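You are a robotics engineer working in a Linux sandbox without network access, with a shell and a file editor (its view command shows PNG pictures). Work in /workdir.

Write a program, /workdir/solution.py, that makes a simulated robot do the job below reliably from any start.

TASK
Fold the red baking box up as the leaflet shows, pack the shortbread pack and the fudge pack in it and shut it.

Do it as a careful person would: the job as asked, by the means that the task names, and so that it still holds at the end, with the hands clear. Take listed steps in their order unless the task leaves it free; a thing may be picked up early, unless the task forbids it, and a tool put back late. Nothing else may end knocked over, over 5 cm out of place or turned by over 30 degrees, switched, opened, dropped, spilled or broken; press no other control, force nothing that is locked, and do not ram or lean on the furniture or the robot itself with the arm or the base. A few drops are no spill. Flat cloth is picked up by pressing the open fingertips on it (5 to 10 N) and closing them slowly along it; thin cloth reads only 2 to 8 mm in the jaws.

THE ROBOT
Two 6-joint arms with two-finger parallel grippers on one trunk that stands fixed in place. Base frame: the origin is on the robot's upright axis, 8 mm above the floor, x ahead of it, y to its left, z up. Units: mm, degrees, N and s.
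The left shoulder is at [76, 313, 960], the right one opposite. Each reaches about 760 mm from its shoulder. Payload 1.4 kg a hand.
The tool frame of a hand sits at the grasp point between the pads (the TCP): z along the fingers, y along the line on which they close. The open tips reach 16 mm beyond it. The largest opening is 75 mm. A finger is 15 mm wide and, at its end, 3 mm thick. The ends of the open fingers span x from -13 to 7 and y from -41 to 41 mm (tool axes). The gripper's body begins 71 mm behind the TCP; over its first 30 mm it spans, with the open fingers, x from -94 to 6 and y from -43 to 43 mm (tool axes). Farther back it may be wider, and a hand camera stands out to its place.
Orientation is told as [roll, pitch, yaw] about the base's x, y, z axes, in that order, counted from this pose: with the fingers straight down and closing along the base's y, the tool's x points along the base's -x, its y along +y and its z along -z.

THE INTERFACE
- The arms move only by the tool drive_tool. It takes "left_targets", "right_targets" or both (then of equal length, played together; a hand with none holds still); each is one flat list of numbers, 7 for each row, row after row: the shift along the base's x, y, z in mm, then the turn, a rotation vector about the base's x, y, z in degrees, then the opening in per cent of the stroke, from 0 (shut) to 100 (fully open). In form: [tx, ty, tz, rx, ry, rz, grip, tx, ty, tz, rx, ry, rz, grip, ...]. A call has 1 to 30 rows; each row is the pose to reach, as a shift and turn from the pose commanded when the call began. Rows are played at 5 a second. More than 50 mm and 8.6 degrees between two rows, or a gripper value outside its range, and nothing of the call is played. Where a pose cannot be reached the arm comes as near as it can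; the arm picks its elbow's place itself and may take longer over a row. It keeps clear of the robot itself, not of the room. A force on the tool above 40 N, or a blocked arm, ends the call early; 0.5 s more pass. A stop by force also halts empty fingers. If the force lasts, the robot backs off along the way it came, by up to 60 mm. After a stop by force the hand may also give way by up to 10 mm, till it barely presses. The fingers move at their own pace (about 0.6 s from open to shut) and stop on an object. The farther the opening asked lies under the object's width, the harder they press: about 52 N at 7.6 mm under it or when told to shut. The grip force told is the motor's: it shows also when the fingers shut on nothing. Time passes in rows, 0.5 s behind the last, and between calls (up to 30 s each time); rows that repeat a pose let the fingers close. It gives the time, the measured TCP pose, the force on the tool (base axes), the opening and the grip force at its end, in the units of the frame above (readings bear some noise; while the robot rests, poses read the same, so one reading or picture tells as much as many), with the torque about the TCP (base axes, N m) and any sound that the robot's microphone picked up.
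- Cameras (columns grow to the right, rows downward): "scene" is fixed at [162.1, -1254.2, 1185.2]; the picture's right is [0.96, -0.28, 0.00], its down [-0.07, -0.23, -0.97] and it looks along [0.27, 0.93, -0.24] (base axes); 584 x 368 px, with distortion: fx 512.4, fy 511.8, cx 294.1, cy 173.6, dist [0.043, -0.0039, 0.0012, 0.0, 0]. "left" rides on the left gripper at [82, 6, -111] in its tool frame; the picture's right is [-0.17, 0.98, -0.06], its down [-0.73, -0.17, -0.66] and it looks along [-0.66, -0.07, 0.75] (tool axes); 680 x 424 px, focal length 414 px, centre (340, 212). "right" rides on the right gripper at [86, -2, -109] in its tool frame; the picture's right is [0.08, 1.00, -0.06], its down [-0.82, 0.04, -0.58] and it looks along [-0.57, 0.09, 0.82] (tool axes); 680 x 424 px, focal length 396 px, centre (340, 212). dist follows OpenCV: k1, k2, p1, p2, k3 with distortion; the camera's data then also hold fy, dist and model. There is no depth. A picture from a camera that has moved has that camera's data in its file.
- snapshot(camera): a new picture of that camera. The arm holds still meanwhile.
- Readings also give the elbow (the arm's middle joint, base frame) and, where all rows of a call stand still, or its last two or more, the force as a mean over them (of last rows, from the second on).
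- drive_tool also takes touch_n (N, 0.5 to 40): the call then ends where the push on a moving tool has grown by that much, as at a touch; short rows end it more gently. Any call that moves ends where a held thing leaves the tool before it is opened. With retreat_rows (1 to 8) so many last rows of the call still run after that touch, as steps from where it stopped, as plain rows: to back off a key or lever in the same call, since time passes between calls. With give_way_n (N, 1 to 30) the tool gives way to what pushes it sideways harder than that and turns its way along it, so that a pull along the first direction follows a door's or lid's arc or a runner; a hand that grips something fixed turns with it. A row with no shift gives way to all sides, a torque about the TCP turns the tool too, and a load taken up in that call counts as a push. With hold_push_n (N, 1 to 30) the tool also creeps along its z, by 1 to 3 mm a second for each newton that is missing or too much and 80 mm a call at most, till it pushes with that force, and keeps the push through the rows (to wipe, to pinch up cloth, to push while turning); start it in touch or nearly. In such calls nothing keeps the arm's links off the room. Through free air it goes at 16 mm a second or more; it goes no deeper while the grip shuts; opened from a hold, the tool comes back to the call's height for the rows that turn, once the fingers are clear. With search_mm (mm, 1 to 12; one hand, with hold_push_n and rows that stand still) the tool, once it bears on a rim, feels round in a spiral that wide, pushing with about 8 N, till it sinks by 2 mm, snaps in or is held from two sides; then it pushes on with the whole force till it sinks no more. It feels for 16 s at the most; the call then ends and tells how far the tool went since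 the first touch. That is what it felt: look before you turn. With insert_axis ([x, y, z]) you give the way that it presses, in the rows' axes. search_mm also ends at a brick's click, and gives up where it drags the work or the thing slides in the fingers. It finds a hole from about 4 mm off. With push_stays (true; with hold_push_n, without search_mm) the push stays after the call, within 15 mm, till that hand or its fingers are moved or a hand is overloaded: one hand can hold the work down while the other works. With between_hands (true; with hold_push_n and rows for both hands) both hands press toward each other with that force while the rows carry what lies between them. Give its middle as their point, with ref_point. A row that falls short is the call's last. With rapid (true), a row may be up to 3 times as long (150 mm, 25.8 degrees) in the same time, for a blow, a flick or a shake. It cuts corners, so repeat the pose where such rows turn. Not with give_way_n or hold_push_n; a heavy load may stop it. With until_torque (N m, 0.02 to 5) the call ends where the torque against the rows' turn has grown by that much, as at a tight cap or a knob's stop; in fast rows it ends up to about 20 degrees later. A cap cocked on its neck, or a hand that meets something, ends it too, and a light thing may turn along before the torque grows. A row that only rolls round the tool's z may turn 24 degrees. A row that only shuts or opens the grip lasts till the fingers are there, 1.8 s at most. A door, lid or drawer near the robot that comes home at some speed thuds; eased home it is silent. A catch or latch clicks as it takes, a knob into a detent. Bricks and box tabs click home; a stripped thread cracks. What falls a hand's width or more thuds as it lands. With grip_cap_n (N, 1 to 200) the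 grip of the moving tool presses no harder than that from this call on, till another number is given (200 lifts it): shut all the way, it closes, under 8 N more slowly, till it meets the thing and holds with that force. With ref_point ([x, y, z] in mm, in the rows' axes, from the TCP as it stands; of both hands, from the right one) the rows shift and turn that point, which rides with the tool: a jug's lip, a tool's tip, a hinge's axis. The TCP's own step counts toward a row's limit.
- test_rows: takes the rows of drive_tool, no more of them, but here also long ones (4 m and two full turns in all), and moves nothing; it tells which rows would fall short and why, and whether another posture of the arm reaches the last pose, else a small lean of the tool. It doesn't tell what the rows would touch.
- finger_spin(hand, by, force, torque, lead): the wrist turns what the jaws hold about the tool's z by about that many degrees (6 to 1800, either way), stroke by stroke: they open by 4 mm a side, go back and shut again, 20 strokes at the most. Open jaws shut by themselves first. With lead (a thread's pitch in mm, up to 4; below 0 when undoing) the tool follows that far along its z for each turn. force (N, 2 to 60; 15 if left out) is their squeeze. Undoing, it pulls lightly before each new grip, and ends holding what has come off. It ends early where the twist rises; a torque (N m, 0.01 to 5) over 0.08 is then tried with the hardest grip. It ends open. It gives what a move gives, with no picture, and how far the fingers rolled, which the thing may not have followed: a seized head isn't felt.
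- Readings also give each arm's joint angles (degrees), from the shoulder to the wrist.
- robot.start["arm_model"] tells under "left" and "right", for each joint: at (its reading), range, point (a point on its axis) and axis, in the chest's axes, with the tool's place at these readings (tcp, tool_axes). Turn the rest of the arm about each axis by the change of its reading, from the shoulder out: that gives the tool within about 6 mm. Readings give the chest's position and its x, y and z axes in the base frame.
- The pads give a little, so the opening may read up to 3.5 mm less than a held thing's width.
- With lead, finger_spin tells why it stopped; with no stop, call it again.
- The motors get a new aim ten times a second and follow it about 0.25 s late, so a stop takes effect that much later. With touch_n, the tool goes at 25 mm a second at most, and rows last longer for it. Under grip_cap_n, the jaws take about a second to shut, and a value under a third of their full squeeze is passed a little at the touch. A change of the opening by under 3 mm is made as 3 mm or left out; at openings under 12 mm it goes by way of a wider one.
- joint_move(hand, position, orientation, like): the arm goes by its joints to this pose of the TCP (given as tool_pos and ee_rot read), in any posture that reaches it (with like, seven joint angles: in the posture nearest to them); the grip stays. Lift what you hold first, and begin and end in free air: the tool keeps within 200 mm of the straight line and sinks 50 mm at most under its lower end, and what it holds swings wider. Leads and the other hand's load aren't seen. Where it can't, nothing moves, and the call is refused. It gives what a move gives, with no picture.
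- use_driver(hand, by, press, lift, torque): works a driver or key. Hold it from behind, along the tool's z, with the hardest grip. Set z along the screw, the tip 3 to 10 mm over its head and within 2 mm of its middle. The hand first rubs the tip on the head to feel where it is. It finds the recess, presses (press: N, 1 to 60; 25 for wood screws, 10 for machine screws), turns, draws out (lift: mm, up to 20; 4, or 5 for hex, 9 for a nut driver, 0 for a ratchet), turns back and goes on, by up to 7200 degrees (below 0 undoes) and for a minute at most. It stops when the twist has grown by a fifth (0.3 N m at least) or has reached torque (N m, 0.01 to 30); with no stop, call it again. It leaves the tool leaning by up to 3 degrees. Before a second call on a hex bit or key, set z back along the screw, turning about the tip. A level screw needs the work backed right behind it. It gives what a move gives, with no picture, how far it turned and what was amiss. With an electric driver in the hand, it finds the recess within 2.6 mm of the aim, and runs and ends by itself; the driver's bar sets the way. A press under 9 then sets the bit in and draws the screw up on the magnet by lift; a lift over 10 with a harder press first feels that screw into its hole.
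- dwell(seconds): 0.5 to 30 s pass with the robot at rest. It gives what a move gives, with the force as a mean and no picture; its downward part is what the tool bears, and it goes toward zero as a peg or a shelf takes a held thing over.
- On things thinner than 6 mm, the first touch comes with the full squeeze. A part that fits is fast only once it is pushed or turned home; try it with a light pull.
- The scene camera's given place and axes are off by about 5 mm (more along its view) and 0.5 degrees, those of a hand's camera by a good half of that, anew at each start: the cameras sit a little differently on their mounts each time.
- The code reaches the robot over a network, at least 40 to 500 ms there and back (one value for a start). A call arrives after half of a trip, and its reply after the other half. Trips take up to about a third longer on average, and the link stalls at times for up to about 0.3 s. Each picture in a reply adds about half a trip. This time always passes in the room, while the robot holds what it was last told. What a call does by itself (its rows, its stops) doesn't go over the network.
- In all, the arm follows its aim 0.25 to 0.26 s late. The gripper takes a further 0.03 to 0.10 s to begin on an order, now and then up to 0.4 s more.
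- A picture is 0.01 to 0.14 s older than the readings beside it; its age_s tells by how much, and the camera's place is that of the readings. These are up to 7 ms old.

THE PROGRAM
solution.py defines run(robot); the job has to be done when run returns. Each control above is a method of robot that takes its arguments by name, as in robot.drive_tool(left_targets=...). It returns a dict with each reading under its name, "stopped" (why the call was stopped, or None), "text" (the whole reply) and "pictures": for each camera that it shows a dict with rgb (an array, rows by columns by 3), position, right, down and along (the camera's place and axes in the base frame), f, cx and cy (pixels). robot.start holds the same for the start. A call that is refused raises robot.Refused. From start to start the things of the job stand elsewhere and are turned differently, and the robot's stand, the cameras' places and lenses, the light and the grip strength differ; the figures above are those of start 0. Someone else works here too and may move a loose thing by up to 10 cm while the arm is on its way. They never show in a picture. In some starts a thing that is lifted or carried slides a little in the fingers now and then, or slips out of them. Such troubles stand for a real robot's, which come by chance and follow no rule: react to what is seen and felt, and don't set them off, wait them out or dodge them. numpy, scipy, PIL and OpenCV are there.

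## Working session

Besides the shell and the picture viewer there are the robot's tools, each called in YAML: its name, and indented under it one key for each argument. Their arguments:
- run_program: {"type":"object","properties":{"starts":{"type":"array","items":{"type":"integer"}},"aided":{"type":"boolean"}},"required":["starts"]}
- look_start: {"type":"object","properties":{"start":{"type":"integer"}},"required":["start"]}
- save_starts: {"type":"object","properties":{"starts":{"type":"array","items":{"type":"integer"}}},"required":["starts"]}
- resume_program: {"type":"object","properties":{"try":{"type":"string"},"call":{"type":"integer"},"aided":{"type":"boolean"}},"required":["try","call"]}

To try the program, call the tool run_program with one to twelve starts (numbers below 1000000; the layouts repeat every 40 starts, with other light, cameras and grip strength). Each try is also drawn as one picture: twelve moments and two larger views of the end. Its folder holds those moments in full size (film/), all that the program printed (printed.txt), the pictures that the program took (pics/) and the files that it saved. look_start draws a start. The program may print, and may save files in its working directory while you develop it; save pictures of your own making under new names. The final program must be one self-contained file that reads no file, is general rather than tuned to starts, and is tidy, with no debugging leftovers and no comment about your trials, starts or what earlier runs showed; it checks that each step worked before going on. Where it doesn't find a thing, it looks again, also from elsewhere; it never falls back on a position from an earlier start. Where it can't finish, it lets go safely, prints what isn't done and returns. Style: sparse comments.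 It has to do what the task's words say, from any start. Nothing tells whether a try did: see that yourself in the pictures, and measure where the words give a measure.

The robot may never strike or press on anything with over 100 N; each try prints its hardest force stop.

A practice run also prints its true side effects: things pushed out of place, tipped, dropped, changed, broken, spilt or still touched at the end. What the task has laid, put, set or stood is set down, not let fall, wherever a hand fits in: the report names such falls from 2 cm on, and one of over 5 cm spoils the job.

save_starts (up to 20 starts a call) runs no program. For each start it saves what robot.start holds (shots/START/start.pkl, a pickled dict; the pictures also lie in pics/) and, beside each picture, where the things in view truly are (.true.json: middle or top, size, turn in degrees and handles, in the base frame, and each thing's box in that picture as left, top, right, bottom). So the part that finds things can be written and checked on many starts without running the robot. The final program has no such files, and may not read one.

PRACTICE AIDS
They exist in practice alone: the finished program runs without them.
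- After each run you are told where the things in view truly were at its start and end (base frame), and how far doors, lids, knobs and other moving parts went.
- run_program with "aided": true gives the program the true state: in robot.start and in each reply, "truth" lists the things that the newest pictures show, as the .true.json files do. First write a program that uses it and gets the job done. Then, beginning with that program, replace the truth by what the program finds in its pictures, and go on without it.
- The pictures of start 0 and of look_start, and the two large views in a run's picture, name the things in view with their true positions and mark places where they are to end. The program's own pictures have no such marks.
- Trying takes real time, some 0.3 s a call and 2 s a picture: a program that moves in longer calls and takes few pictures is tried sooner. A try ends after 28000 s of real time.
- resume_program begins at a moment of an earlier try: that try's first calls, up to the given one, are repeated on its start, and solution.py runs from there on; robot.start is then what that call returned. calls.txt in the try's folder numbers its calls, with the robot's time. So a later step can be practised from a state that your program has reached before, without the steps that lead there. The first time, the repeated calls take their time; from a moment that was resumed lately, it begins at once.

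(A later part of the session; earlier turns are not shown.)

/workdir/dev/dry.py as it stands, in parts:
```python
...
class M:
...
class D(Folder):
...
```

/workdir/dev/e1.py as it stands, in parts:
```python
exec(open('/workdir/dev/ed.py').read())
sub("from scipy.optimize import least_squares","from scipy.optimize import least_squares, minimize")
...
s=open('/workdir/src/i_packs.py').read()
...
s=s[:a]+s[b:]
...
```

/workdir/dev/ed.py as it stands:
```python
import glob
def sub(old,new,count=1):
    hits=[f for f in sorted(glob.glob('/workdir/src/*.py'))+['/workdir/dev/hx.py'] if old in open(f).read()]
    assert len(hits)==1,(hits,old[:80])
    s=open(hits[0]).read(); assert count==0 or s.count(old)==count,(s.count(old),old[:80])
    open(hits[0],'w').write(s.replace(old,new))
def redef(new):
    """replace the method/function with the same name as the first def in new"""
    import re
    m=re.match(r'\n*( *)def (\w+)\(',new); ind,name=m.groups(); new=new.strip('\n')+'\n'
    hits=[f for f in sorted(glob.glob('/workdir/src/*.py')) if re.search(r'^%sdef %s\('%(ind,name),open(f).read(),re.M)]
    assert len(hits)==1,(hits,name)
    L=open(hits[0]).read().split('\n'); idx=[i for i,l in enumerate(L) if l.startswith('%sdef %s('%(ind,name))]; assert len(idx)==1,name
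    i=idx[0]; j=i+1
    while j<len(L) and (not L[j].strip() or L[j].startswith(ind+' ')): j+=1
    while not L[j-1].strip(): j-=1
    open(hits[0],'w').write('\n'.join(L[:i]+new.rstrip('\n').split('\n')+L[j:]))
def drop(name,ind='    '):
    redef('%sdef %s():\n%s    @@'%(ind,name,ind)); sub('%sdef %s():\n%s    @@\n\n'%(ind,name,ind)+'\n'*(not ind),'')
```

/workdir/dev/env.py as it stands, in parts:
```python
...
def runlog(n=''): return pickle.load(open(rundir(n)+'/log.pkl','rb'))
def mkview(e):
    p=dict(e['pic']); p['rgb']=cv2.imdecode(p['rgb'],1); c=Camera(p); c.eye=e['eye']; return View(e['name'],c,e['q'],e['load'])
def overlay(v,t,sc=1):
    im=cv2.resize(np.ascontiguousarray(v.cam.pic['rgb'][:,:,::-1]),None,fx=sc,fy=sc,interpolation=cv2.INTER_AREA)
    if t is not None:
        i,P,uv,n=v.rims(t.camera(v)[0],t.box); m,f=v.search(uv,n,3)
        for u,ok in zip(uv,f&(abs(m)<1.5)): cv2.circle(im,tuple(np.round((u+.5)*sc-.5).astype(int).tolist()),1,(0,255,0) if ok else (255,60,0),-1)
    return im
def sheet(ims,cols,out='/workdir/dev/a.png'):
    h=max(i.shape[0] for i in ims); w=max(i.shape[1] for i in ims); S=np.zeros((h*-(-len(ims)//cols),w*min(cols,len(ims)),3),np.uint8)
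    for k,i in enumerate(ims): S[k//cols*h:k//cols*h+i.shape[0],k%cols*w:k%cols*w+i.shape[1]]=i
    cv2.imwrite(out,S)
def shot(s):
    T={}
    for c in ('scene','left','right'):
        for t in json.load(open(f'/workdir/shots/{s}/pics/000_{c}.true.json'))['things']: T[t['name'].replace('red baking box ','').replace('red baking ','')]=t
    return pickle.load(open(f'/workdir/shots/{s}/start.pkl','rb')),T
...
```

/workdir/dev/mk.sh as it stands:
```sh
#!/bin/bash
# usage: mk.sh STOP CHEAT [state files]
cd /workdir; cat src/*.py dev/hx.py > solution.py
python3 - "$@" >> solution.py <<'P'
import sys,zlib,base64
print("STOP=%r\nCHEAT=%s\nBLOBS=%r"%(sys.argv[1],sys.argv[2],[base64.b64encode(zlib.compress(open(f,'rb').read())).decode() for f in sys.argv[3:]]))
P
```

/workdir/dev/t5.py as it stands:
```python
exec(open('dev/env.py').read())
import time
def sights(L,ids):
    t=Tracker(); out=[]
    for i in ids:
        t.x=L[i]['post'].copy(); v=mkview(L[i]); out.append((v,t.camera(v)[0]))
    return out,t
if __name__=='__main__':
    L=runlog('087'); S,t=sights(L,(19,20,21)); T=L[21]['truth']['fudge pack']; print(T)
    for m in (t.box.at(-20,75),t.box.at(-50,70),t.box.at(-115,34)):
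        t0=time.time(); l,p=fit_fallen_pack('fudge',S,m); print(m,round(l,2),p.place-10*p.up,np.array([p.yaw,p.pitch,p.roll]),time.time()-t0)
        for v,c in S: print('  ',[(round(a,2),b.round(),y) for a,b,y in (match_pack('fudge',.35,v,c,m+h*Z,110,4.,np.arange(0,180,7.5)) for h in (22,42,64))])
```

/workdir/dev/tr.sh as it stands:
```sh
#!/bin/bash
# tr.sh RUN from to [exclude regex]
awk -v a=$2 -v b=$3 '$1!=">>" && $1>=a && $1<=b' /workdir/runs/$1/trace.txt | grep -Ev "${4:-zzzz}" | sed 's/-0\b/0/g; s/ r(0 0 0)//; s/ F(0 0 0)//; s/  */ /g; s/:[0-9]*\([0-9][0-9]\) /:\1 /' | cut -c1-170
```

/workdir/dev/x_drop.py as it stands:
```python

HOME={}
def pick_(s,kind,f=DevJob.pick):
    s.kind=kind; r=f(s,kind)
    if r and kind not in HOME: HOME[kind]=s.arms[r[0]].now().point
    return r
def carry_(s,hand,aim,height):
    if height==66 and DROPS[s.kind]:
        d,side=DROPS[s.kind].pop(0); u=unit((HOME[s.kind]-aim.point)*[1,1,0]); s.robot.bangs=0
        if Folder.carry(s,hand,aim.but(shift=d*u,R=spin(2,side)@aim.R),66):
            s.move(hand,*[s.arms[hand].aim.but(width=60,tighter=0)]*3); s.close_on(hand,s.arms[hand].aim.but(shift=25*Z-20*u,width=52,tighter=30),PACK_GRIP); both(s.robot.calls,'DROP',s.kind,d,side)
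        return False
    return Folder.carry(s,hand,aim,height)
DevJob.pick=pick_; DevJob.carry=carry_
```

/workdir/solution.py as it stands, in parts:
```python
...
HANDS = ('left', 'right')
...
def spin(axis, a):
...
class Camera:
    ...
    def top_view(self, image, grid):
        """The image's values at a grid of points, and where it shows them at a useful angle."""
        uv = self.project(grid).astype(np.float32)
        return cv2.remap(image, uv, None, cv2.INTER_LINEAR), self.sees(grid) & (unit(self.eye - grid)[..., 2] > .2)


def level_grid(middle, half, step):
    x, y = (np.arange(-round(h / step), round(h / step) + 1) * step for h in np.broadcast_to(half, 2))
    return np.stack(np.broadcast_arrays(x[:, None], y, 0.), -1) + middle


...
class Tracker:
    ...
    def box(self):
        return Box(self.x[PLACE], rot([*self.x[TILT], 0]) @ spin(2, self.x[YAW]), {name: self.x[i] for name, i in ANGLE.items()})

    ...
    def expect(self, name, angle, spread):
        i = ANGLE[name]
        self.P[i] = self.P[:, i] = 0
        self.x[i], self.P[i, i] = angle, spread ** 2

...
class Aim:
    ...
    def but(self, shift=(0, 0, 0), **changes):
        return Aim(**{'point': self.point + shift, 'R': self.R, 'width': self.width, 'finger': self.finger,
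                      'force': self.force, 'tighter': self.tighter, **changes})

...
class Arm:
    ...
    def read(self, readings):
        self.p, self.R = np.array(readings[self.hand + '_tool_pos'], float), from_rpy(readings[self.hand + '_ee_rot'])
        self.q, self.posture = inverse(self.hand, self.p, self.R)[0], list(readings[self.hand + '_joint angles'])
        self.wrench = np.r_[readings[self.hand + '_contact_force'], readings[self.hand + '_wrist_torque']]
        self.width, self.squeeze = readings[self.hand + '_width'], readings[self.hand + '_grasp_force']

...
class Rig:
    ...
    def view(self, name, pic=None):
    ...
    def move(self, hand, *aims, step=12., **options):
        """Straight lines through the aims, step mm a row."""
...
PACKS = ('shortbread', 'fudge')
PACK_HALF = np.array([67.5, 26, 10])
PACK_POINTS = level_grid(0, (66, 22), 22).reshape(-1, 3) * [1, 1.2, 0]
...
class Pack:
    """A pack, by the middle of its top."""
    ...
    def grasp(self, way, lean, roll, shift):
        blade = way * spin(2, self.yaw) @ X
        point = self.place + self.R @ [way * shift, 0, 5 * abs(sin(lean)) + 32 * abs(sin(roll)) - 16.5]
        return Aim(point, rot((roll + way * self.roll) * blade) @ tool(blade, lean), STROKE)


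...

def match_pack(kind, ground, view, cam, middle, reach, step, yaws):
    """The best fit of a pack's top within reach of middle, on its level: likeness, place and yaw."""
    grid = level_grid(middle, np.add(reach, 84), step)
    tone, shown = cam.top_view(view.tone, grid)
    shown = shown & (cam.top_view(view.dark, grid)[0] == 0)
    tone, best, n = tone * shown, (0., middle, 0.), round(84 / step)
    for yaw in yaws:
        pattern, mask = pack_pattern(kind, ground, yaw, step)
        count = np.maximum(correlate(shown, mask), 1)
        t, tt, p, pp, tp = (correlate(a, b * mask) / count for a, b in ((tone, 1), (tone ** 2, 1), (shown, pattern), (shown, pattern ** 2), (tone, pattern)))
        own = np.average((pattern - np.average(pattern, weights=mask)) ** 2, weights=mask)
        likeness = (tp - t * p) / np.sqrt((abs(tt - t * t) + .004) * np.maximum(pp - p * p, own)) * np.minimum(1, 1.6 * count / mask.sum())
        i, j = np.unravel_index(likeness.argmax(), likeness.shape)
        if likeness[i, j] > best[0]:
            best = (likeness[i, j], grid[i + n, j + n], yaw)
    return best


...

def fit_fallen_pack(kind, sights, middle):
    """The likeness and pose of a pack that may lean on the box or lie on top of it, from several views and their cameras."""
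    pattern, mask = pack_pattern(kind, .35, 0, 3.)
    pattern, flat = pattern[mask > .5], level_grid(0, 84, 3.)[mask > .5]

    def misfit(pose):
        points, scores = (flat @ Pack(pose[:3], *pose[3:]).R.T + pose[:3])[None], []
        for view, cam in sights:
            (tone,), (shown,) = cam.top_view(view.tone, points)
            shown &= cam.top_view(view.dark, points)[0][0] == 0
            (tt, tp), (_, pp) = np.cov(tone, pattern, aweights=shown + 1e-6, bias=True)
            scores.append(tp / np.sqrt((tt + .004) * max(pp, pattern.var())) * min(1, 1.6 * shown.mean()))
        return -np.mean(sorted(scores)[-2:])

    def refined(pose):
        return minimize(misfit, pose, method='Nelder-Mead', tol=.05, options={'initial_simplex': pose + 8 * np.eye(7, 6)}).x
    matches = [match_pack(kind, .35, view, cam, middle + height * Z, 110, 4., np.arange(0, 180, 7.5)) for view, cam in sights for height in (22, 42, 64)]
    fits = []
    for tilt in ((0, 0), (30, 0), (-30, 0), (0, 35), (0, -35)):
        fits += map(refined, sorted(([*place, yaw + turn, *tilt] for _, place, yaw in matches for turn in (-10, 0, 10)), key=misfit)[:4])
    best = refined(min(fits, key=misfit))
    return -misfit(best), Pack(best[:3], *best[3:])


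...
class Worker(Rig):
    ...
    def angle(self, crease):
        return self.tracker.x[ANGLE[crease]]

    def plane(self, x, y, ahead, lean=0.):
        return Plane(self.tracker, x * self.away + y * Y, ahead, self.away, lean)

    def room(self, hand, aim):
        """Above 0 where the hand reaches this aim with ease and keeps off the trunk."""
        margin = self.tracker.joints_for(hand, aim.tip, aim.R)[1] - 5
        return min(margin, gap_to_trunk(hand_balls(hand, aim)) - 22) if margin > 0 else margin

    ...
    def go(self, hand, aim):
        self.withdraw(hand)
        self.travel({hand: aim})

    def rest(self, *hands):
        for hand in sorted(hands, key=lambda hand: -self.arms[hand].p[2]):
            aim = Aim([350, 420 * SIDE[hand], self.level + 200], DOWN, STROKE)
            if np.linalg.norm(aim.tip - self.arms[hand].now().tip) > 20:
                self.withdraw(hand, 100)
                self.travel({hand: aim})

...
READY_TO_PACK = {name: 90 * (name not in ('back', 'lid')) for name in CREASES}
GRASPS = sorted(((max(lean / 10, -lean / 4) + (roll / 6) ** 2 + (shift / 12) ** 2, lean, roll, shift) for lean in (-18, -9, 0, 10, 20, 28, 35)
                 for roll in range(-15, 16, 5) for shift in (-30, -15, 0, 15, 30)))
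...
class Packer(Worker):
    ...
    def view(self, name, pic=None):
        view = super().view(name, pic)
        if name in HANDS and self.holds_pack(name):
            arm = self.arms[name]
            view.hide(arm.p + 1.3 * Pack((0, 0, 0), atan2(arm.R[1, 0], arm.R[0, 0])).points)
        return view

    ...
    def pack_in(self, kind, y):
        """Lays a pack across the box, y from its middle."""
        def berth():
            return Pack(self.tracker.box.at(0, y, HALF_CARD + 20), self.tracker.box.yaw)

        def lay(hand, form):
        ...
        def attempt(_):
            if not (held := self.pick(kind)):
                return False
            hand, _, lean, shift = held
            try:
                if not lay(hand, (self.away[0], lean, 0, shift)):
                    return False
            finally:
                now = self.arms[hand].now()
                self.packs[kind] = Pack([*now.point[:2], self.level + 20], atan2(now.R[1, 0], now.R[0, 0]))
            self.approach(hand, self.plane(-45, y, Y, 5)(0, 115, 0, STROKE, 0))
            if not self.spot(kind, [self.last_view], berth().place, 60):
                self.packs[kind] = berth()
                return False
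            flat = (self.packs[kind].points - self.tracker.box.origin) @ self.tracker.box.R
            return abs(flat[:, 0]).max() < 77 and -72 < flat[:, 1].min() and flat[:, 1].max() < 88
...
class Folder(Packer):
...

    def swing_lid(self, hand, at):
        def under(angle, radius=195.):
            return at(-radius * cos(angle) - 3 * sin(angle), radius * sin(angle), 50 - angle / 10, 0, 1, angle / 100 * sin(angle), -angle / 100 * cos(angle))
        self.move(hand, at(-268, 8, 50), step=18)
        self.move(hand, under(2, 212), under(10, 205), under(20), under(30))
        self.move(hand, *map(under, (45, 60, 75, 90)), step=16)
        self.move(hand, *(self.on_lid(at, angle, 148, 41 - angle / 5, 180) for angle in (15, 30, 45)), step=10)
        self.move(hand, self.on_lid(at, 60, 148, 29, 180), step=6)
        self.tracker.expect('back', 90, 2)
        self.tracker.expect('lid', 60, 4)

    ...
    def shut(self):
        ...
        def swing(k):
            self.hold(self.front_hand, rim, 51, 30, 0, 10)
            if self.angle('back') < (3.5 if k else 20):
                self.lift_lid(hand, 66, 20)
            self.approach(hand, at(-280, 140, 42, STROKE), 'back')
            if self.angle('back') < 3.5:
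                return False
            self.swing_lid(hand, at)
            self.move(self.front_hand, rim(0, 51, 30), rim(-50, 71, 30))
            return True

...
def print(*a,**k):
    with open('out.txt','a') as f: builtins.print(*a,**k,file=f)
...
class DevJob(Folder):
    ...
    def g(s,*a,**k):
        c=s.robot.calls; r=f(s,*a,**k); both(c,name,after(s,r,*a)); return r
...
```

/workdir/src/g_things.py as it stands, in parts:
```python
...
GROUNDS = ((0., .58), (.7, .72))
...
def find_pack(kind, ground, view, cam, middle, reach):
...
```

resume_program:
  try: "082_start88"
  call: 378
  aided: true

```text
start 88: the program ran to its end; ended at 1366 s after 364 calls; force stops 0; side effects: none; picture: runs/088_start88/film.png
truly, at the start (base frame, mm): red baking box middle [533.0, 206.0, 749.0], turned 156.0 degrees; shortbread pack middle [423.0, 441.0, 758.0], turned -175.0 degrees; red baking box inside top [532.0, 204.0, 751.0], turned 156.0 degrees; fudge pack middle [613.0, -307.0, 758.0], turned -61.0 degrees; red baking box right lid wing middle [346.0, 38.0, 749.0], turned to 0.0 degrees (shut 90.0, open 0.0); red baking box right back ear middle [385.0, 146.0, 749.0], turned to 0.0 degrees (shut 90.0, open 0.0); red baking box right side middle [432.0, 251.0, 749.0], turned to 0.0 degrees (shut 90.0, open 0.0); red baking box lid flap middle [396.0, -97.0, 749.0], turned to 0.0 degrees (shut 90.0, open 0.0); red baking box lid middle [439.0, 0.0, 749.0], turned to 0.0 degrees (shut 90.0, open 0.0); red baking box right front ear middle [481.0, 358.0, 749.0], turned to -0.0 degrees (shut 90.0, open 0.0); red baking box back wall middle [485.0, 100.0, 749.0], turned to -0.0 degrees (shut 90.0, open 0.0); red baking box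 left lid wing middle [530.0, -45.0, 749.0], turned to 0.0 degrees (shut 90.0, open 0.0); red baking box front wall middle [581.0, 311.0, 749.0], turned to -0.0 degrees (shut 90.0, open 0.0); red baking box wall top middle [592.0, 336.0, 749.0], turned to -0.0 degrees (shut 90.0, open 0.0); red baking box inner wall middle [603.0, 360.0, 749.0], turned to 0.0 degrees (shut 90.0, open 0.0); red baking box left back ear middle [586.0, 55.0, 749.0], turned to 0.0 degrees (shut 90.0, open 0.0)
truly, at the end (base frame, mm): red baking box middle [387.0, 5.0, 749.0], turned 173.0 degrees; shortbread pack middle [393.0, 33.0, 761.0], turned 174.0 degrees; red baking box inside top [387.0, 4.0, 751.0], turned 173.0 degrees; fudge pack middle [386.0, -30.0, 761.0], turned 176.0 degrees; red baking box wall top middle [398.0, 93.0, 797.0], turned to 89.7 degrees (shut 90.0, open 0.0); red baking box lid middle [361.0, -211.0, 786.0], turned to 25.2 degrees (shut 90.0, open 0.0); red baking box front wall middle [398.0, 97.0, 774.0], turned to 89.4 degrees (shut 90.0, open 0.0); red baking box left lid wing middle [443.0, -216.0, 805.0], turned to 92.5 degrees (shut 90.0, open 0.0); red baking box inner wall middle [398.0, 89.0, 774.0], turned to 89.5 degrees (shut 90.0, open 0.0); red baking box right lid wing middle [281.0, -196.0, 805.0], turned to 92.7 degrees (shut 90.0, open 0.0); red baking box left front ear middle [455.0, 86.0, 774.0], turned to 89.6 degrees (shut 90.0, open 0.0); red baking box right front ear middle [341.0, 100.0, 774.0], turned to 89.6 degrees (shut 90.0, open 0.0); red baking box lid flap middle [352.0, -288.0, 843.0], turned to 68.0 degrees (shut 90.0, open 0.0); red baking box back wall middle [374.0, -110.0, 749.0], turned to 0.0 degrees (shut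 90.0, open 0.0); red baking box left back ear middle [436.0, -90.0, 774.0], turned to 88.6 degrees (shut 90.0, open 0.0); red baking box right back ear middle [317.0, -76.0, 774.0], turned to 88.1 degrees (shut 90.0, open 0.0)
truly, parts that move: red baking box right lid wing turns from 90 (shut) to 0 (open) degrees: 0 at the start, 0 to 92.8 on the way, 92.7 at the end; red baking box right back ear turns from 90 (shut) to 0 (open) degrees: 0 at the start, 0 to 90.8 on the way, 88.1 at the end; red baking box right side turns from 90 (shut) to 0 (open) degrees: 0 at the start, 0 to 90 on the way, 89.2 at the end; red baking box lid flap turns from 90 (shut) to 0 (open) degrees: 0 at the start, 0 to 124.9 on the way, 68 at the end; red baking box lid turns from 90 (shut) to 0 (open) degrees: 0 at the start, -1.3 to 84.7 on the way, 25.2 at the end; red baking box right front ear turns from 90 (shut) to 0 (open) degrees: -0 at the start, -0 to 90.9 on the way, 89.6 at the end; red baking box back wall turns from 90 (shut) to 0 (open) degrees: -0 at the start, -0 to 16.3 on the way, 0 at the end; red baking box left lid wing turns from 90 (shut) to 0 (open) degrees: 0 at the start, 0 to 92.7 on the way, 92.5 at the end
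```

```bash
cd /workdir && cat $(ls -d runs/* | tail -1)/out.txt
```

```text
384 look#0 l home_in:1255 LOST (2 1 -0 -0)
382 pick shortbread ('l', 1, 0, 0)
394 DROP shortbread 94 0
402 look#3 l examine:1269 LOST (5 6 -0 -0)
394 examine shortbread (1 -125 9 0) (1 -124 8 180 -2 -1)
412 pry (5 -150 9 1)(-231 308 9 122)
394 pick shortbread None
416 examine shortbread (8 -150 9 1) (9 -151 9 0 -2 -2)
416 pick shortbread ('l', 1, -2, 0)
382 pack_in (-2 -28 12 1)
440 pick fudge ('r', 1, -9, 0)
456 DROP fudge 150 10
456 examine fudge (-132 123 11 173) (-131 122 7 174 -1 -0)
456 pick fudge ('r', -1, 1, 0)
475 DROP fudge 37 5
475 examine fudge (-31 68 43 13) (-30 68 40 13 -22 -20)
475 pick fudge ('r', 1, -18, 0)
490 DROP fudge 63 8
490 examine fudge (-59 37 44 0) (-60 36 41 0 -29 3)
490 pick fudge ('r', 1, -18, 0)
440 pack_in (-3 36 12 3)
520 lift_lid back=1 lid=20 flap=60
532 look#25 r swing:1829  (7 8 -1 0) back=12/2 RBE=89/74
532 swing_lid back=8 lid=34 flap=60
538 tuck back=0 lid=33 flap=60
558 look#27 l inspect:1065  (3 -1 -0 0) lid=86/33 back=91/0 flap=89/60
558 spot#27 shortbread looks_shut:1850 (6 -1 -2) (393 33 761)
568 look#29 r swing:1829 LOST (3 -2 -0 -0) back=0/1 flap=89/56
574 look#32 r lift_lid:1729  (-4 -3 -1 -0) flap=51/108
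572 lift_lid back=1 lid=31 flap=60
585 look#33 r swing:1829  (-4 -3 -1 -0) back=32/6 lid=-0/31
585 swing_lid back=9 lid=36 flap=60
594 look#34 l tuck:1809 LOST (-4 -3 -1 -0) back=90/9 lid=71/36
591 tuck back=0 lid=34 flap=61
609 look#35 l inspect:1065  (2 -1 -1 0) lid=86/34 back=91/0 flap=89/61
609 spot#35 shortbread looks_shut:1850 (5 -3 -0) (393 33 761)
617 lift_lid back=1 lid=25 flap=55
629 look#38 r swing:1829  (2 0 -1 0) back=19/0 lid=2/25 LFE=108/90
629 swing_lid back=9 lid=38 flap=55
638 look#39 l tuck:1809 LOST (2 0 -1 0) back=90/9 lid=71/38 LFE=108/90
635 tuck back=1 lid=35 flap=61
652 look#40 l inspect:1065  (3 -1 -1 0) lid=86/35 back=91/1 flap=89/61 LFE=108/90
652 spot#40 shortbread looks_shut:1850 (5 -3 -0) (393 33 761)
662 lift_lid back=8 lid=14 flap=53
673 swing_lid back=6 lid=27 flap=59
682 look#45 l tuck:1809 LOST (4 1 -0 -0) back=90/6 lid=71/27
679 tuck back=0 lid=27 flap=68
696 look#46 l inspect:1065  (4 -0 -0 0) lid=86/27 back=91/0 flap=89/68
696 spot#46 shortbread looks_shut:1850 (7 -2 -2) (392 33 761)
706 look#48 r swing:1829 LOST (4 -1 -0 -0) back=99/0 flap=89/68
708 look#49 r seek_box:1059  (-18 -12 -0 -15) back=100/0 lid=60/27 flap=89/68
710 look#50 r swing:1829 LOST (-18 -12 -0 -15) back=99/0 lid=60/27 flap=89/68
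712 look#51 r seek_box:1059 LOST (-18 -12 -0 -15) back=81/0 lid=60/27 flap=89/68
715 look#53 r swing:1829 LOST (3 -2 -0 0) back=99/0 lid=52/26 flap=89/68
717 look#54 r seek_box:1059  (7 7 -0 0) back=101/0 lid=79/26 flap=89/68
718 swing_lid back=5 lid=26 flap=68
727 look#55 l tuck:1809 LOST (7 7 -0 0) back=90/5 lid=71/26 LW=113/92
724 tuck back=0 lid=25 flap=68
742 look#56 l inspect:1065  (4 1 -0 0) lid=92/25 back=86/0 flap=89/68 LW=113/92
742 spot#56 shortbread looks_shut:1850 (6 -1 -2) (393 33 761)
FAILED 742 shut the lid does not stay shut
```

```bash
cd /workdir && dev/tr.sh 088_start88 456 545 | grep -E "RBE|lift_lid|swing" | cut -c1-150; dev/tr.sh 088_start88 484 492
```

```text
472 lay:47 r (-25 66 70) e(2 1 -1) r(0 -1 0) F(0 0 1) |2 w60/0 LBE=86 RBE=71 RS=90
477 look#15 r examine:69 (3 2 0 0) RBE=90/71
480 look#16 r examine:69 (4 0 0 0) RBE=89/71
482 look#17 r examine:69 (5 0 0 0) RBE=89/71
492 look#18 r examine:69 (3 1 0 0) RBE=89/71
495 look#19 r examine:69 (3 -1 0 0) RBE=89/71
497 look#20 r examine:69 (4 0 0 0) RBE=89/71
504 look#21 r lay:49 (3 0 -1 0) RBE=89/71
514 look#22 r pack_in:72 (3 2 -1 0) RBE=89/71
517 look#23 l hold:76 (3 -3 -1 0) RBE=89/71
522 look#24 r lift_lid:29 (4 -1 -1 0) flap=63/60 RBE=89/71
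523 lift_lid:31 r (1 335 49) e(1 -1 -2) |3 w36/0 dB(4 -1 -1 0)
524 lift_lid:32 r (1 323 21) e(1 0 -2) F(0 0 -1) |3 w36/0 
527 lift_lid:35 r (2 261 154) e(2 0 -5) r(0 -1 0) F(0 0 2) |5 w2/17 flap=61 lid=30 RS=89 RBE=72
528 lift_lid:36 r (3 167 215) e(3 0 -6) r(0 -1 0) F(0 -1 3) |7 w2/18 flap=51 lid=59 RBE=73 dB(3 -1 4 0)
529 lift_lid:37 r (2 303 97) e(2 2 -3) r(0 -1 0) F(0 0 1) |4 w2/18 flap=63 lid=20 dB(3 0 -1 0)
530 lift_lid:38 r (0 305 151) e(0 -1 1) |3 w50/0 flap=60
533 swing_lid:78 r (2 360 6) e(2 0 -2) |1 w0/41 dB(7 8 -1 0)
534 swing_lid:79 r (0 262 99) e(0 0 1) F(0 -1 -1) |3 w0/41 lid=29 back=12
535 swing_lid:80 r (0 93 196) e(0 -2 1) r(-1 0 0) |5 w0/41 lid=85 RBE=75
536 swing_lid:81 r (1 -13 150) e(1 -3 -4) |6 w0/41 back=8 lid=34
537 swing_lid:82 r (1 -34 119) e(1 1 -5) |5 w0/41 
538 swing:33 l (2 -139 68) e(2 -1 -3) F(0 0 1) |3 w0/42 
484 pick:96 r (-21 62 59) e(0 0 0) |1 w66/0 
485 pick:99 r (-31 68 36) e(0 -1 0) |2 w66/0 
486 close_on:27 r (-31 69 37) e(0 0 0) |3 w53/9 LBE=88
487 withdraw:03 r (-32 69 100) e(-1 0 -9) r(0 -1 0) F(0 0 2) |6 w53/9 LBE=89
488 travel:62 r (-81 50 53) e(-36 -33 -20) r(-8 11 0) F(0 0 -4) |6 w52/9 
489 lay:47 r (-81 50 53) e(-36 -33 -20) r(-9 11 0) F(0 1 -2) |6 w60/0 
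490 close_on:27 r (-77 35 58) e(-46 -34 -40) r(-9 12 0) F(0 1 1) |2 w53/10 
491 travel:62 r (-22 26 145) e(1 1 -3) r(1 -1 0) |5 w75/0 
492 look#18 r examine:69 (3 1 0 0) RBE=89/71
```

```bash
cd /workdir && export OMP_NUM_THREADS=1 && python3 - <<'E'
exec(open('dev/ed.py').read())
sub("""    def swing_lid(self, hand, at):""",'''    def nudge_ears(self, hand):
        """Pushes the back ears in line, in case that a pack has brushed them."""
        for x in (50, -50):
            at = self.plane(x, 91.6, -Y, 8)
            self.go(hand, at(-36, 70, 15))
            self.move(hand, at(-36, 22, 15))
            self.move(hand, at(0, 22, 15, push=.5), at(-10, 22, 15), step=6)

    def swing_lid(self, hand, at):''')
sub("""            if self.angle('back') < (3.5 if k else 20):
""","""            if self.angle('back') < (3.5 if k else 20):
                self.nudge_ears(hand)
""")
sub("""            hand, _, lean, shift = held
            try:
                if not lay(hand, (self.away[0], lean, 0, shift)):
""","""            hand, _, lean, shift = held
            forms = [(self.away[0], lean, 0, shift) for lean in np.linspace(lean, 10, 6)]
            try:
                if not lay(hand, next((form for form in forms if self.room(hand, berth().grasp(*form).but(shift=60 * Z)) > -4), forms[0])):
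""")
E
python3 - <<'E'
import sys; sys.argv=['x','arr','[]']; __name__='x'
exec(open('/workdir/dev/dry.py').read())
st,T=shot(8); g=D(M(st))
for z in (728,750):
  for x in (380,412):
    for h,y in (('left',-70),('left',60)):
      print(z,x,y,[[round(g.room(h,Pack([x,y,z+21],0).grasp(1,l,0,0).but(shift=u*Z))) for u in (0,60)] for l in (-18,-9,0,10,20,28,35)])
E
python3 dev/dry.py fold "[(150,0),(340,0)]" | grep -i "nudge\|^1\|^3"
dev/mk.sh none 0 runs/082_start88/state_pack_378.pkl; cat dev/x_drop.py >> solution.py; echo "DROPS={'shortbread':[(60,5)],'fudge':[(37,5)]}" >> solution.py
```

```text
728 380 -70 [[-25, -27], [-11, -14], [18, 8], [35, 25], [48, 38], [57, 48], [55, 44]]
728 380 60 [[12, 3], [27, 17], [40, 30], [54, 43], [60, 56], [52, 53], [46, 44]]
728 412 -70 [[-38, -39], [-23, -26], [-8, -12], [28, 18], [44, 35], [55, 46], [56, 55]]
728 412 60 [[-2, -13], [19, 10], [35, 25], [50, 40], [64, 53], [59, 62], [52, 55]]
750 380 -70 [[-25, -28], [-12, -16], [15, 2], [31, 21], [45, 34], [53, 44], [48, 44]]
750 380 60 [[9, -1], [23, 14], [37, 26], [50, 39], [61, 51], [53, 53], [47, 44]]
750 412 -70 [[-38, -41], [-24, -28], [-9, -14], [25, 14], [41, 31], [52, 42], [56, 51]]
750 412 60 [[-5, -19], [16, 6], [31, 21], [46, 36], [60, 49], [60, 60], [53, 56]]
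150/0 (266, 2156, 54)
340/0 (266, 2154, 54)
```

```bash
cd /workdir && export OMP_NUM_THREADS=1 && python3 - <<'E'
exec(open('dev/ed.py').read())
sub("max(lean / 10, -lean / 4)","max(lean / 10, -lean / 2)")
E
dev/mk.sh none 0 runs/082_start88/state_pack_378.pkl; cat dev/x_drop.py >> solution.py; echo "DROPS={'shortbread':[(60,5)],'fudge':[(37,5)]}" >> solution.py
```

```text
(no output)
```

resume_program:
  try: "082_start88"
  call: 378
  aided: true

```text
start 88: the program ran to its end; ended at 767 s after 71 calls; force stops 0; side effects: baking shortbread was dropped, not set down; shortbread pack was let fall 5 cm into its place; picture: runs/089_start88/film.png
truly, at the start (base frame, mm): red baking box middle [533.0, 206.0, 749.0], turned 156.0 degrees; shortbread pack middle [423.0, 441.0, 758.0], turned -175.0 degrees; red baking box inside top [532.0, 204.0, 751.0], turned 156.0 degrees; fudge pack middle [613.0, -307.0, 758.0], turned -61.0 degrees; red baking box right lid wing middle [346.0, 38.0, 749.0], turned to 0.0 degrees (shut 90.0, open 0.0); red baking box right back ear middle [385.0, 146.0, 749.0], turned to 0.0 degrees (shut 90.0, open 0.0); red baking box right side middle [432.0, 251.0, 749.0], turned to 0.0 degrees (shut 90.0, open 0.0); red baking box lid flap middle [396.0, -97.0, 749.0], turned to 0.0 degrees (shut 90.0, open 0.0); red baking box lid middle [439.0, 0.0, 749.0], turned to 0.0 degrees (shut 90.0, open 0.0); red baking box right front ear middle [481.0, 358.0, 749.0], turned to -0.0 degrees (shut 90.0, open 0.0); red baking box back wall middle [485.0, 100.0, 749.0], turned to -0.0 degrees (shut 90.0, open 0.0); red baking box left lid wing middle [530.0, -45.0, 749.0], turned to 0.0 degrees (shut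 90.0, open 0.0); red baking box front wall middle [581.0, 311.0, 749.0], turned to -0.0 degrees (shut 90.0, open 0.0); red baking box wall top middle [592.0, 336.0, 749.0], turned to -0.0 degrees (shut 90.0, open 0.0); red baking box inner wall middle [603.0, 360.0, 749.0], turned to 0.0 degrees (shut 90.0, open 0.0); red baking box left back ear middle [586.0, 55.0, 749.0], turned to 0.0 degrees (shut 90.0, open 0.0)
truly, at the end (base frame, mm): red baking box middle [386.0, 24.0, 749.0], turned 178.0 degrees; shortbread pack middle [386.0, 186.0, 758.0], turned -180.0 degrees; red baking box inside top [386.0, 23.0, 751.0], turned 178.0 degrees; fudge pack middle [613.0, -307.0, 758.0], turned -61.0 degrees; red baking box lid flap middle [377.0, -298.0, 766.0], turned to 60.2 degrees (shut 90.0, open 0.0); red baking box right lid wing middle [299.0, -203.0, 768.0], turned to 92.8 degrees (shut 90.0, open 0.0); red baking box lid middle [380.0, -202.0, 750.0], turned to -0.7 degrees (shut 90.0, open 0.0); red baking box left lid wing middle [461.0, -207.0, 768.0], turned to 92.6 degrees (shut 90.0, open 0.0); red baking box wall top middle [388.0, 113.0, 797.0], turned to 89.8 degrees (shut 90.0, open 0.0); red baking box right front ear middle [330.0, 114.0, 774.0], turned to 89.6 degrees (shut 90.0, open 0.0); red baking box front wall middle [388.0, 116.0, 774.0], turned to 89.4 degrees (shut 90.0, open 0.0); red baking box inner wall middle [388.0, 109.0, 774.0], turned to 89.4 degrees (shut 90.0, open 0.0); red baking box left front ear middle [446.0, 111.0, 774.0], turned to 89.6 degrees (shut 90.0, open 0.0); red baking box back wall middle [383.0, -91.0, 750.0], turned to 0.6 degrees (shut 90.0, open 0.0); red baking box right back ear middle [324.0, -62.0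, 774.0], turned to 90.8 degrees (shut 90.0, open 0.0); red baking box left back ear middle [443.0, -66.0, 774.0], turned to 88.5 degrees (shut 90.0, open 0.0)
truly, parts that move: red baking box right lid wing turns from 90 (shut) to 0 (open) degrees: 0 at the start, 0 to 92.8 on the way, 92.8 at the end; red baking box right back ear turns from 90 (shut) to 0 (open) degrees: 0 at the start, 0 to 90.8 on the way, 90.8 at the end; red baking box right side turns from 90 (shut) to 0 (open) degrees: 0 at the start, 0 to 89.2 on the way, 89.2 at the end; red baking box lid flap turns from 90 (shut) to 0 (open) degrees: 0 at the start, 0 to 60.2 on the way, 60.2 at the end; red baking box lid turns from 90 (shut) to 0 (open) degrees: 0 at the start, -0.7 to 0 on the way, -0.7 at the end; red baking box right front ear turns from 90 (shut) to 0 (open) degrees: -0 at the start, -0 to 89.6 on the way, 89.6 at the end; red baking box back wall turns from 90 (shut) to 0 (open) degrees: -0 at the start, -0 to 0.6 on the way, 0.6 at the end; red baking box left lid wing turns from 90 (shut) to 0 (open) degrees: 0 at the start, 0 to 92.6 on the way, 92.6 at the end
```

```bash
cd /workdir && r=$(ls runs | tail -1); cat runs/$r/out.txt; dev/tr.sh $r 0 999 | grep -E "nudge|BE="  | grep -v look
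```

```text
384 look#0 l home_in:1255 LOST (2 1 -0 -0)
382 pick shortbread ('l', 1, 0, 0)
394 DROP shortbread 60 5
394 examine shortbread (4 -162 9 2) False
394 pick shortbread None
423 spot#12 shortbread locate:1191 NONE (386 186 758)
428 spot#15 shortbread locate:1191 NONE (386 186 758)
432 spot#18 shortbread locate:1191 NONE (386 186 758)
436 spot#21 shortbread locate:1191 NONE (386 186 758)
440 spot#24 shortbread locate:1191 NONE (386 186 758)
445 spot#27 shortbread locate:1191 NONE (386 186 758)
449 spot#30 shortbread locate:1191 NONE (386 186 758)
FAILED 449 pack the shortbread pack is not to be seen
```

```bash
cd /workdir && export OMP_NUM_THREADS=1 && python3 - <<'E'
exec(open('dev/env.py').read())
L=runlog('089')
sheet([overlay(mkview(L[i]),None,.7) for i in (1,2,3)],3)
for i in (3,): print(L[i]['truth']['shortbread pack'])
E
```

```text
{'name': 'shortbread pack', 'centre': [386.0, 186.0, 758.0], 'size': [135.0, 52.0, 20.0], 'yaw': -180.0, 'tilt': 180, 'foot_top_z': [748.0, 768.0]}
```

View /workdir/dev/a.png

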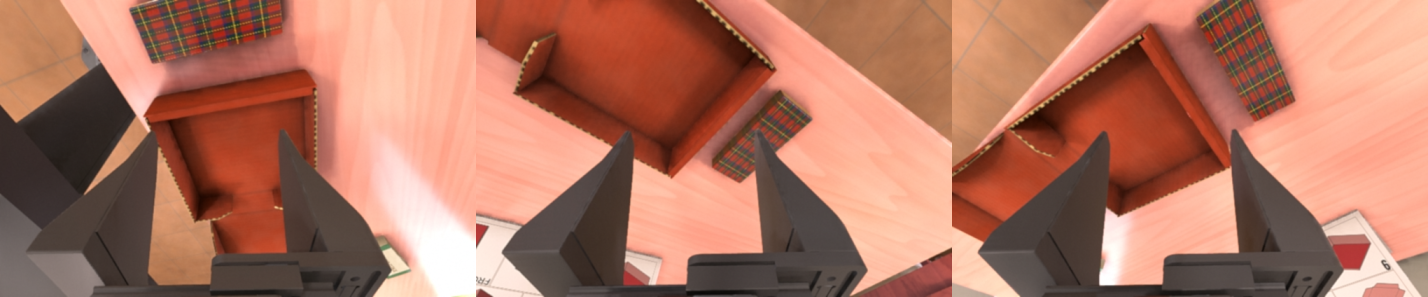

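```bash
cd /workdir && dev/mk.sh none 0 runs/082_start88/state_pack_378.pkl; cat dev/x_drop.py >> solution.py; echo "DROPS={'shortbread':[],'fudge':[(37,5),(56,0)]}" >> solution.py; sed -n '/^class View/,$p' src/c_camera.py
```

```text
class View:
    """A picture prepared for finding the red card."""

    def __init__(self, name, cam, q=None, load=0.):
        self.name, self.cam, self.q, self.load = name, cam, q, load
        rgb = cv2.GaussianBlur(cam.pic['rgb'].astype(np.float32), (0, 0), .7)
        self.light = np.log(rgb + 8)
        self.tone = self.light[..., 0] - self.light[..., 1]
        self.red = rgb[..., 0] - 1.35 * rgb[..., 1]
        grey = (self.tone < .3) & (self.light[..., 1] - self.light[..., 2] < .3) & (self.tone > -.15) & (rgb.max(2) < 135)
        self.dark = cv2.morphologyEx(grey.astype(np.uint8), cv2.MORPH_OPEN, np.ones((9, 9), np.uint8))
        self.hidden = cv2.dilate(self.dark, np.ones((13, 13), np.uint8))
        wood = np.median(np.r_[self.tone[(self.hidden == 0) & (self.tone < .6)], .3])
        self.card = np.clip((self.tone - np.clip(wood + .26, .45, .65)) / .1, -1, 1) * (self.hidden == 0)

    def hide(self, points):
        cv2.fillConvexPoly(self.hidden, cv2.convexHull(np.int32(self.cam.project(points))), 1)
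        self.card *= self.hidden == 0

    def open_edges(self, cam, box):
        """The edge samples, their places and normals in the picture, and which of them can be seen."""
        points, out, face = box.edges(cam.eye)
        uv, n = cam.normals(points, np.cross(face, out), out)
        ok = cam.sees(points) & (box.first_hit(cam.eye, points - out) > .995) & (sample(self.hidden, uv, 0) == 0)
        return points, face, uv, n, ok

    def rims(self, cam, box):
        """The samples at which a red face should border on something that is not red."""
        points, face, uv, n, ok = self.open_edges(cam, box)
        pixel = cam.depth(points)[:, None] / cam.focal[0]
        beside = points + n @ cam.axes[:, :2].T * pixel * 3
        cut_width = ((cam.project(points - 2 * HALF_CARD * face) - uv) * n).sum(1)
        ok &= (unit(cam.eye - points) * face).sum(1) > .12
        ok &= np.isinf(box.first_hit(cam.eye, beside)) | (EDGE_CUT & (cut_width > 1.5) & (panel_at(EDGE_POINT + 4 * EDGE_NORMAL) < 0))
        return np.flatnonzero(ok), points[ok], uv[ok], n[ok]

    def search(self, uv, n, reach):
        steps = np.arange(-reach - 1, reach + 1.1, .5)
        profile = sample(self.red, uv[:, None] + n[:, None] * steps[:, None])
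        fall = -ndimage.gaussian_filter1d(profile, 1.2 if reach < 8 else 3, axis=1, order=1, mode='nearest')
        k, height = peaks(fall, np.exp(-.5 * (steps / reach) ** 2))
        return steps[0] + k / 2, height > 2

    def steps(self, uv, n):
        """From -0.5 where the picture is even across these lines to 0.5 where it has a clear step."""
        across = uv[:, None] + n[:, None] * np.arange(-2., 2.1)[:, None]
        profiles = np.stack([sample(self.light[..., c], across) for c in (0, 1)])
        return np.tanh(abs(profiles[..., 2:] - profiles[..., :-2]).max((0, 2)) / .1) - .5
```

resume_program:
  try: "082_start88"
  call: 378
  aided: true

```text
start 88: the program ran to its end; ended at 947 s after 160 calls; force stops 0; side effects: none; picture: runs/090_start88/film.png
truly, at the start (base frame, mm): red baking box middle [533.0, 206.0, 749.0], turned 156.0 degrees; shortbread pack middle [423.0, 441.0, 758.0], turned -175.0 degrees; red baking box inside top [532.0, 204.0, 751.0], turned 156.0 degrees; fudge pack middle [613.0, -307.0, 758.0], turned -61.0 degrees; red baking box right lid wing middle [346.0, 38.0, 749.0], turned to 0.0 degrees (shut 90.0, open 0.0); red baking box right back ear middle [385.0, 146.0, 749.0], turned to 0.0 degrees (shut 90.0, open 0.0); red baking box right side middle [432.0, 251.0, 749.0], turned to 0.0 degrees (shut 90.0, open 0.0); red baking box lid flap middle [396.0, -97.0, 749.0], turned to 0.0 degrees (shut 90.0, open 0.0); red baking box lid middle [439.0, 0.0, 749.0], turned to 0.0 degrees (shut 90.0, open 0.0); red baking box right front ear middle [481.0, 358.0, 749.0], turned to -0.0 degrees (shut 90.0, open 0.0); red baking box back wall middle [485.0, 100.0, 749.0], turned to -0.0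 degrees (shut 90.0, open 0.0); red baking box left lid wing middle [530.0, -45.0, 749.0], turned to 0.0 degrees (shut 90.0, open 0.0); red baking box front wall middle [581.0, 311.0, 749.0], turned to -0.0 degrees (shut 90.0, open 0.0); red baking box wall top middle [592.0, 336.0, 749.0], turned to -0.0 degrees (shut 90.0, open 0.0); red baking box inner wall middle [603.0, 360.0, 749.0], turned to 0.0 degrees (shut 90.0, open 0.0); red baking box left back ear middle [586.0, 55.0, 749.0], turned to 0.0 degrees (shut 90.0, open 0.0)
truly, at the end (base frame, mm): red baking box middle [385.0, 24.0, 749.0], turned 178.0 degrees; red baking box wall top middle [388.0, 112.0, 797.0], turned to 89.8 degrees (shut 90.0, open 0.0); red baking box front wall middle [389.0, 116.0, 774.0], turned to 89.4 degrees (shut 90.0, open 0.0); red baking box inner wall middle [388.0, 108.0, 774.0], turned to 89.4 degrees (shut 90.0, open 0.0); red baking box lid flap middle [388.0, 104.0, 775.0], turned to 86.3 degrees (shut 90.0, open 0.0); red baking box left front ear middle [446.0, 110.0, 774.0], turned to 89.6 degrees (shut 90.0, open 0.0); red baking box back wall middle [381.0, -69.0, 774.0], turned to 87.4 degrees (shut 90.0, open 0.0); red baking box lid middle [384.0, 17.0, 796.0], turned to 93.4 degrees (shut 90.0, open 0.0); red baking box right side middle [298.0, 27.0, 774.0], turned to 89.5 degrees (shut 90.0, open 0.0); red baking box right lid wing middle [304.0, 23.0, 777.0], turned to 92.7 degrees (shut 90.0, open 0.0)
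truly, parts that move: red baking box right lid wing turns from 90 (shut) to 0 (open) degrees: 0 at the start, 0 to 92.8 on the way, 92.7 at the end; red baking box right back ear turns from 90 (shut) to 0 (open) degrees: 0 at the start, 0 to 90.8 on the way, 89.4 at the end; red baking box right side turns from 90 (shut) to 0 (open) degrees: 0 at the start, 0 to 89.6 on the way, 89.5 at the end; red baking box lid flap turns from 90 (shut) to 0 (open) degrees: 0 at the start, 0 to 109.7 on the way, 86.3 at the end; red baking box lid turns from 90 (shut) to 0 (open) degrees: 0 at the start, -1 to 93.4 on the way, 93.4 at the end; red baking box right front ear turns from 90 (shut) to 0 (open) degrees: -0 at the start, -0 to 89.6 on the way, 89.6 at the end; red baking box back wall turns from 90 (shut) to 0 (open) degrees: -0 at the start, -0 to 90.5 on the way, 87.4 at the end; red baking box left lid wing turns from 90 (shut) to 0 (open) degrees: 0 at the start, 0 to 92.6 on the way, 92.6 at the end
```

```bash
cd /workdir && r=$(ls runs | tail -1); cat runs/$r/out.txt; dev/tr.sh $r 0 999 | grep -E "nudge|BE="  | grep -v look
```

```text
384 look#0 l home_in:1255 LOST (2 1 -0 -0)
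382 pick shortbread ('l', 1, 0, 0)
382 pack_in (4 -32 12 0)
403 look#3 r home_in:1255 LOST (3 0 -0 -0)
403 spot#3 fudge home_in:1256 NONE (613 -307 758)
400 pick fudge None
413 look#7 r home_in:1255 LOST (3 0 -0 -0)
413 spot#7 fudge home_in:1256 NONE (613 -307 758)
403 pick fudge None
423 look#11 r home_in:1255 LOST (3 0 -0 -0)
423 spot#11 fudge home_in:1256 NONE (613 -307 758)
413 pick fudge None
433 look#15 r home_in:1255 LOST (3 0 -0 -0)
423 pick fudge ('r', -1, 20, 0)
443 DROP fudge 37 5
443 examine fudge (-28 71 54 8) (-28 70 51 7 -4 -3)
443 pick fudge ('r', 1, -4, 0)
460 DROP fudge 56 0
460 examine fudge (-35 79 46 7) (-35 78 42 7 -23 -22)
460 pick fudge ('r', 1, -13, 0)
400 pack_in (-4 39 12 178)
497 lift_lid back=1 lid=-1 flap=60
510 swing_lid back=90 lid=60 flap=60
516 tuck back=87 lid=93 flap=86
END t=947 calls=538 pics=29
440 lay:47 r (-25 67 73) e(-1 0 1) F(0 0 1) |2 w60/0 LBE=86 RBE=83 RS=90
457 lay:47 r (-34 82 73) e(2 0 1) F(0 0 1) |1 w60/0 LBE=83 RBE=82 dB(8 -2 0 0)
472 withdraw:03 r (-37 82 101) e(0 2 -8) r(0 -1 0) F(0 -1 2) |5 w51/12 RBE=79
481 set_down:27 r (-1 37 6) e(0 -1 1) F(0 0 1) |6 w62/0 LBE=80 dB(4 -1 0 0)
492 nudge_ears:81 r (-50 128 21) e(0 0 -1) F(0 0 1) |2 w0/40 
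493 nudge_ears:82 r (-49 103 18) e(1 1 -4) r(0 -1 0) |4 w0/41 LBE=84
496 nudge_ears:81 r (51 127 20) e(1 0 -2) r(0 -1 0) |2 w0/40 
497 nudge_ears:82 r (50 103 20) e(0 1 -2) |3 w0/40 RBE=85
506 lift_lid:37 r (2 172 222) e(2 5 1) r(1 -1 0) F(0 -1 0) |9 w2/18 flap=63 lid=7 LBE=87
509 travel:62 r (0 372 138) e(0 0 -2) F(0 1 1) |4 w75/0 RBE=87 back=8
521 tuck:20 r (-2 104 7) e(-2 0 -1) |1 w0/42 LBE=90 RBE=90
```

```bash
cd /workdir && export OMP_NUM_THREADS=1 && python3 - <<'E'
__name__='x'; exec(open('dev/t5.py').read())
L=runlog('090'); M=runlog('086')
sheet([overlay(mkview(e),None,.7) for e in (L[3],L[15],M[15])],3)
for LL,i in ((L,3),(L,7),(L,15),(M,15)):
    S,t=sights(LL,[i]); v,c=S[0]
    print([find_pack('fudge',g,v,c,np.array([613,-307,768.]),130) for g,_ in GROUNDS])
E
```

```text
[(np.float64(0.5547372909844066), array([ 615., -305.,  768.]), np.float64(119.0)), (np.float64(0.691602317301903), array([ 615., -305.,  768.]), np.float64(119.0))]
[(np.float64(0.5646135579077419), array([ 614., -305.,  768.]), np.float64(119.0)), (np.float64(0.6905390732929511), array([ 614., -305.,  768.]), np.float64(119.0))]
[(np.float64(0.5973721681274612), array([ 615., -305.,  768.]), np.float64(118.0)), (np.float64(0.7339509490385454), array([ 615., -305.,  768.]), np.float64(118.0))]
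[(np.float64(0.7216844459024786), array([ 617., -311.,  768.]), np.float64(118.0)), (np.float64(0.804769106851), array([ 617., -310.,  768.]), np.float64(119.0))]
```

View /workdir/dev/a.png

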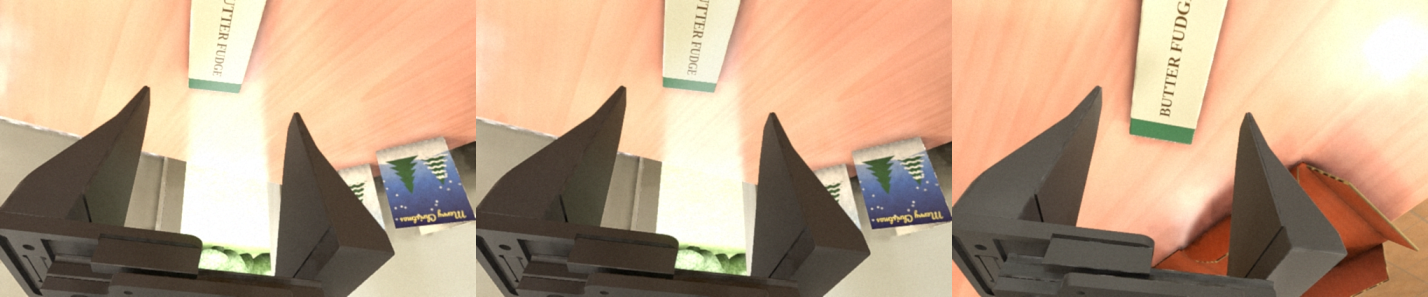

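```bash
cd /workdir && export OMP_NUM_THREADS=1 && python3 - <<'E'
exec(open('dev/ed.py').read())
sub("""        self.card = np.clip((self.tone""","""        self.busy = np.tanh(cv2.blur(abs(self.tone - cv2.blur(self.tone, (9, 9))), (9, 9)) / .06)
        self.card = np.clip((self.tone""")
sub("""PACK_HALF = np.array""","""UNDERSIDES = {'shortbread': 'tartan', 'fudge': 'plain'}
PACK_HALF = np.array""")
redef('''
def pack_pattern(face, ground, yaw, step):
    """The redness (or, of tartan, the busyness) of a pack's face and of the ground round it, and where this pattern counts."""
    along, across, _ = np.moveaxis(abs(level_grid(0, 84, step) @ spin(2, yaw)), -1, 0)

    def within(length, width):
        return np.clip(np.minimum(length - along, width - across) / step + .5, 0, 1)
    top = within(*PACK_HALF[:2])
    pattern = {'shortbread': .6 * top - .75 * within(55.5, 16.5), 'fudge': -.8 * top + .65 * within(52.5, 26), 'tartan': top, 'plain': -top}[face]
    return pattern + ground * (1 - top), within(*PACK_HALF[:2] + (6 if face in PACKS else 16))
''')
sub("def match_pack(kind, ground,","def match_pack(face, ground,")
sub('''"""The best fit of a pack's top within''','''"""The best fit of a pack's face within''')
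sub("    tone, shown = cam.top_view(view.tone, grid)","    tone, shown = cam.top_view(view.busy if face == 'tartan' else view.tone, grid)")
sub("pattern, mask = pack_pattern(kind, ground, yaw, step)","pattern, mask = pack_pattern(face, ground, yaw, step)")
sub("def fit_fallen_pack(kind, sights","def fit_fallen_pack(face, sights")
sub("pack_pattern(kind, .35, 0, 3.)","pack_pattern(face, .35, 0, 3.)")
sub("(tone,), (shown,) = cam.top_view(view.tone, points)","(tone,), (shown,) = cam.top_view(view.busy if face == 'tartan' else view.tone, points)")
sub("matches = [match_pack(kind, .35","matches = [match_pack(face, .35")
E
python3 - <<'E'
__name__='x'; exec(open('/workdir/dev/t5.py').read())
L=runlog('089'); print(L[3]['truth']['shortbread pack'])
I=[i for i,e in enumerate(L) if 'examine' in e['by'] and e.get('ok')]; print(I)
for k in range(0,len(I)-2,3):
  S,t=sights(L,I[k:k+3])
  for f in ('tartan','plain','shortbread'):
    l,p=fit_fallen_pack(f,S,t.box.at(0,-89)); print(f,round(l,2),p.place-10*p.up,np.array([p.yaw,p.pitch,p.roll]))
S,t=sights(L,I[:3]); sheet([cv2.resize(np.dstack([v.busy*255]*3).astype(np.uint8),None,fx=.5,fy=.5) for v,c in S],3)
E
dev/mk.sh none 0 runs/082_start88/state_pack_378.pkl; cat dev/x_drop.py >> solution.py; cat >> solution.py <<'E'
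DROPS={'shortbread':[],'fudge':[(0,3)]}
def pk(s): s.rest(*HANDS); s.tracker.expect('back',1,2); s.locate=lambda k:s.packs[k]; s.pack_in('fudge',-91)
DevJob.pack=pk
E
```

```text
{'name': 'shortbread pack', 'centre': [386.0, 186.0, 758.0], 'size': [135.0, 52.0, 20.0], 'yaw': -180.0, 'tilt': 180, 'foot_top_z': [748.0, 768.0]}
[1, 2, 3, 4, 5, 6, 7, 8, 9]
tartan 0.93 [390.2 184.9 759.5] [-0.3 -1.5  0.5]
plain 0.59 [282.3  82.5 803.6] [120.8 -79.8 -46.2]
shortbread 0.5 [282.2 110.9 778. ] [ 48.1 -53.   30.7]
tartan 0.92 [388.1 184.2 757.2] [-1.5 -4.5  9.9]
plain 0.41 [494.5 122.4 826.5] [105.9 -36.7 -30.1]
shortbread 0.45 [495.2 -17.  791.6] [ 91.6  -3.7 -27.3]
tartan 0.63 [296.9  58.2 772. ] [87.9  7.4 68. ]
plain 0.49 [279.4  38.2 791.2] [89.1  1.2  2.5]
shortbread 0.56 [285.9  27.4 802.7] [88.7 -0.9 50. ]
```

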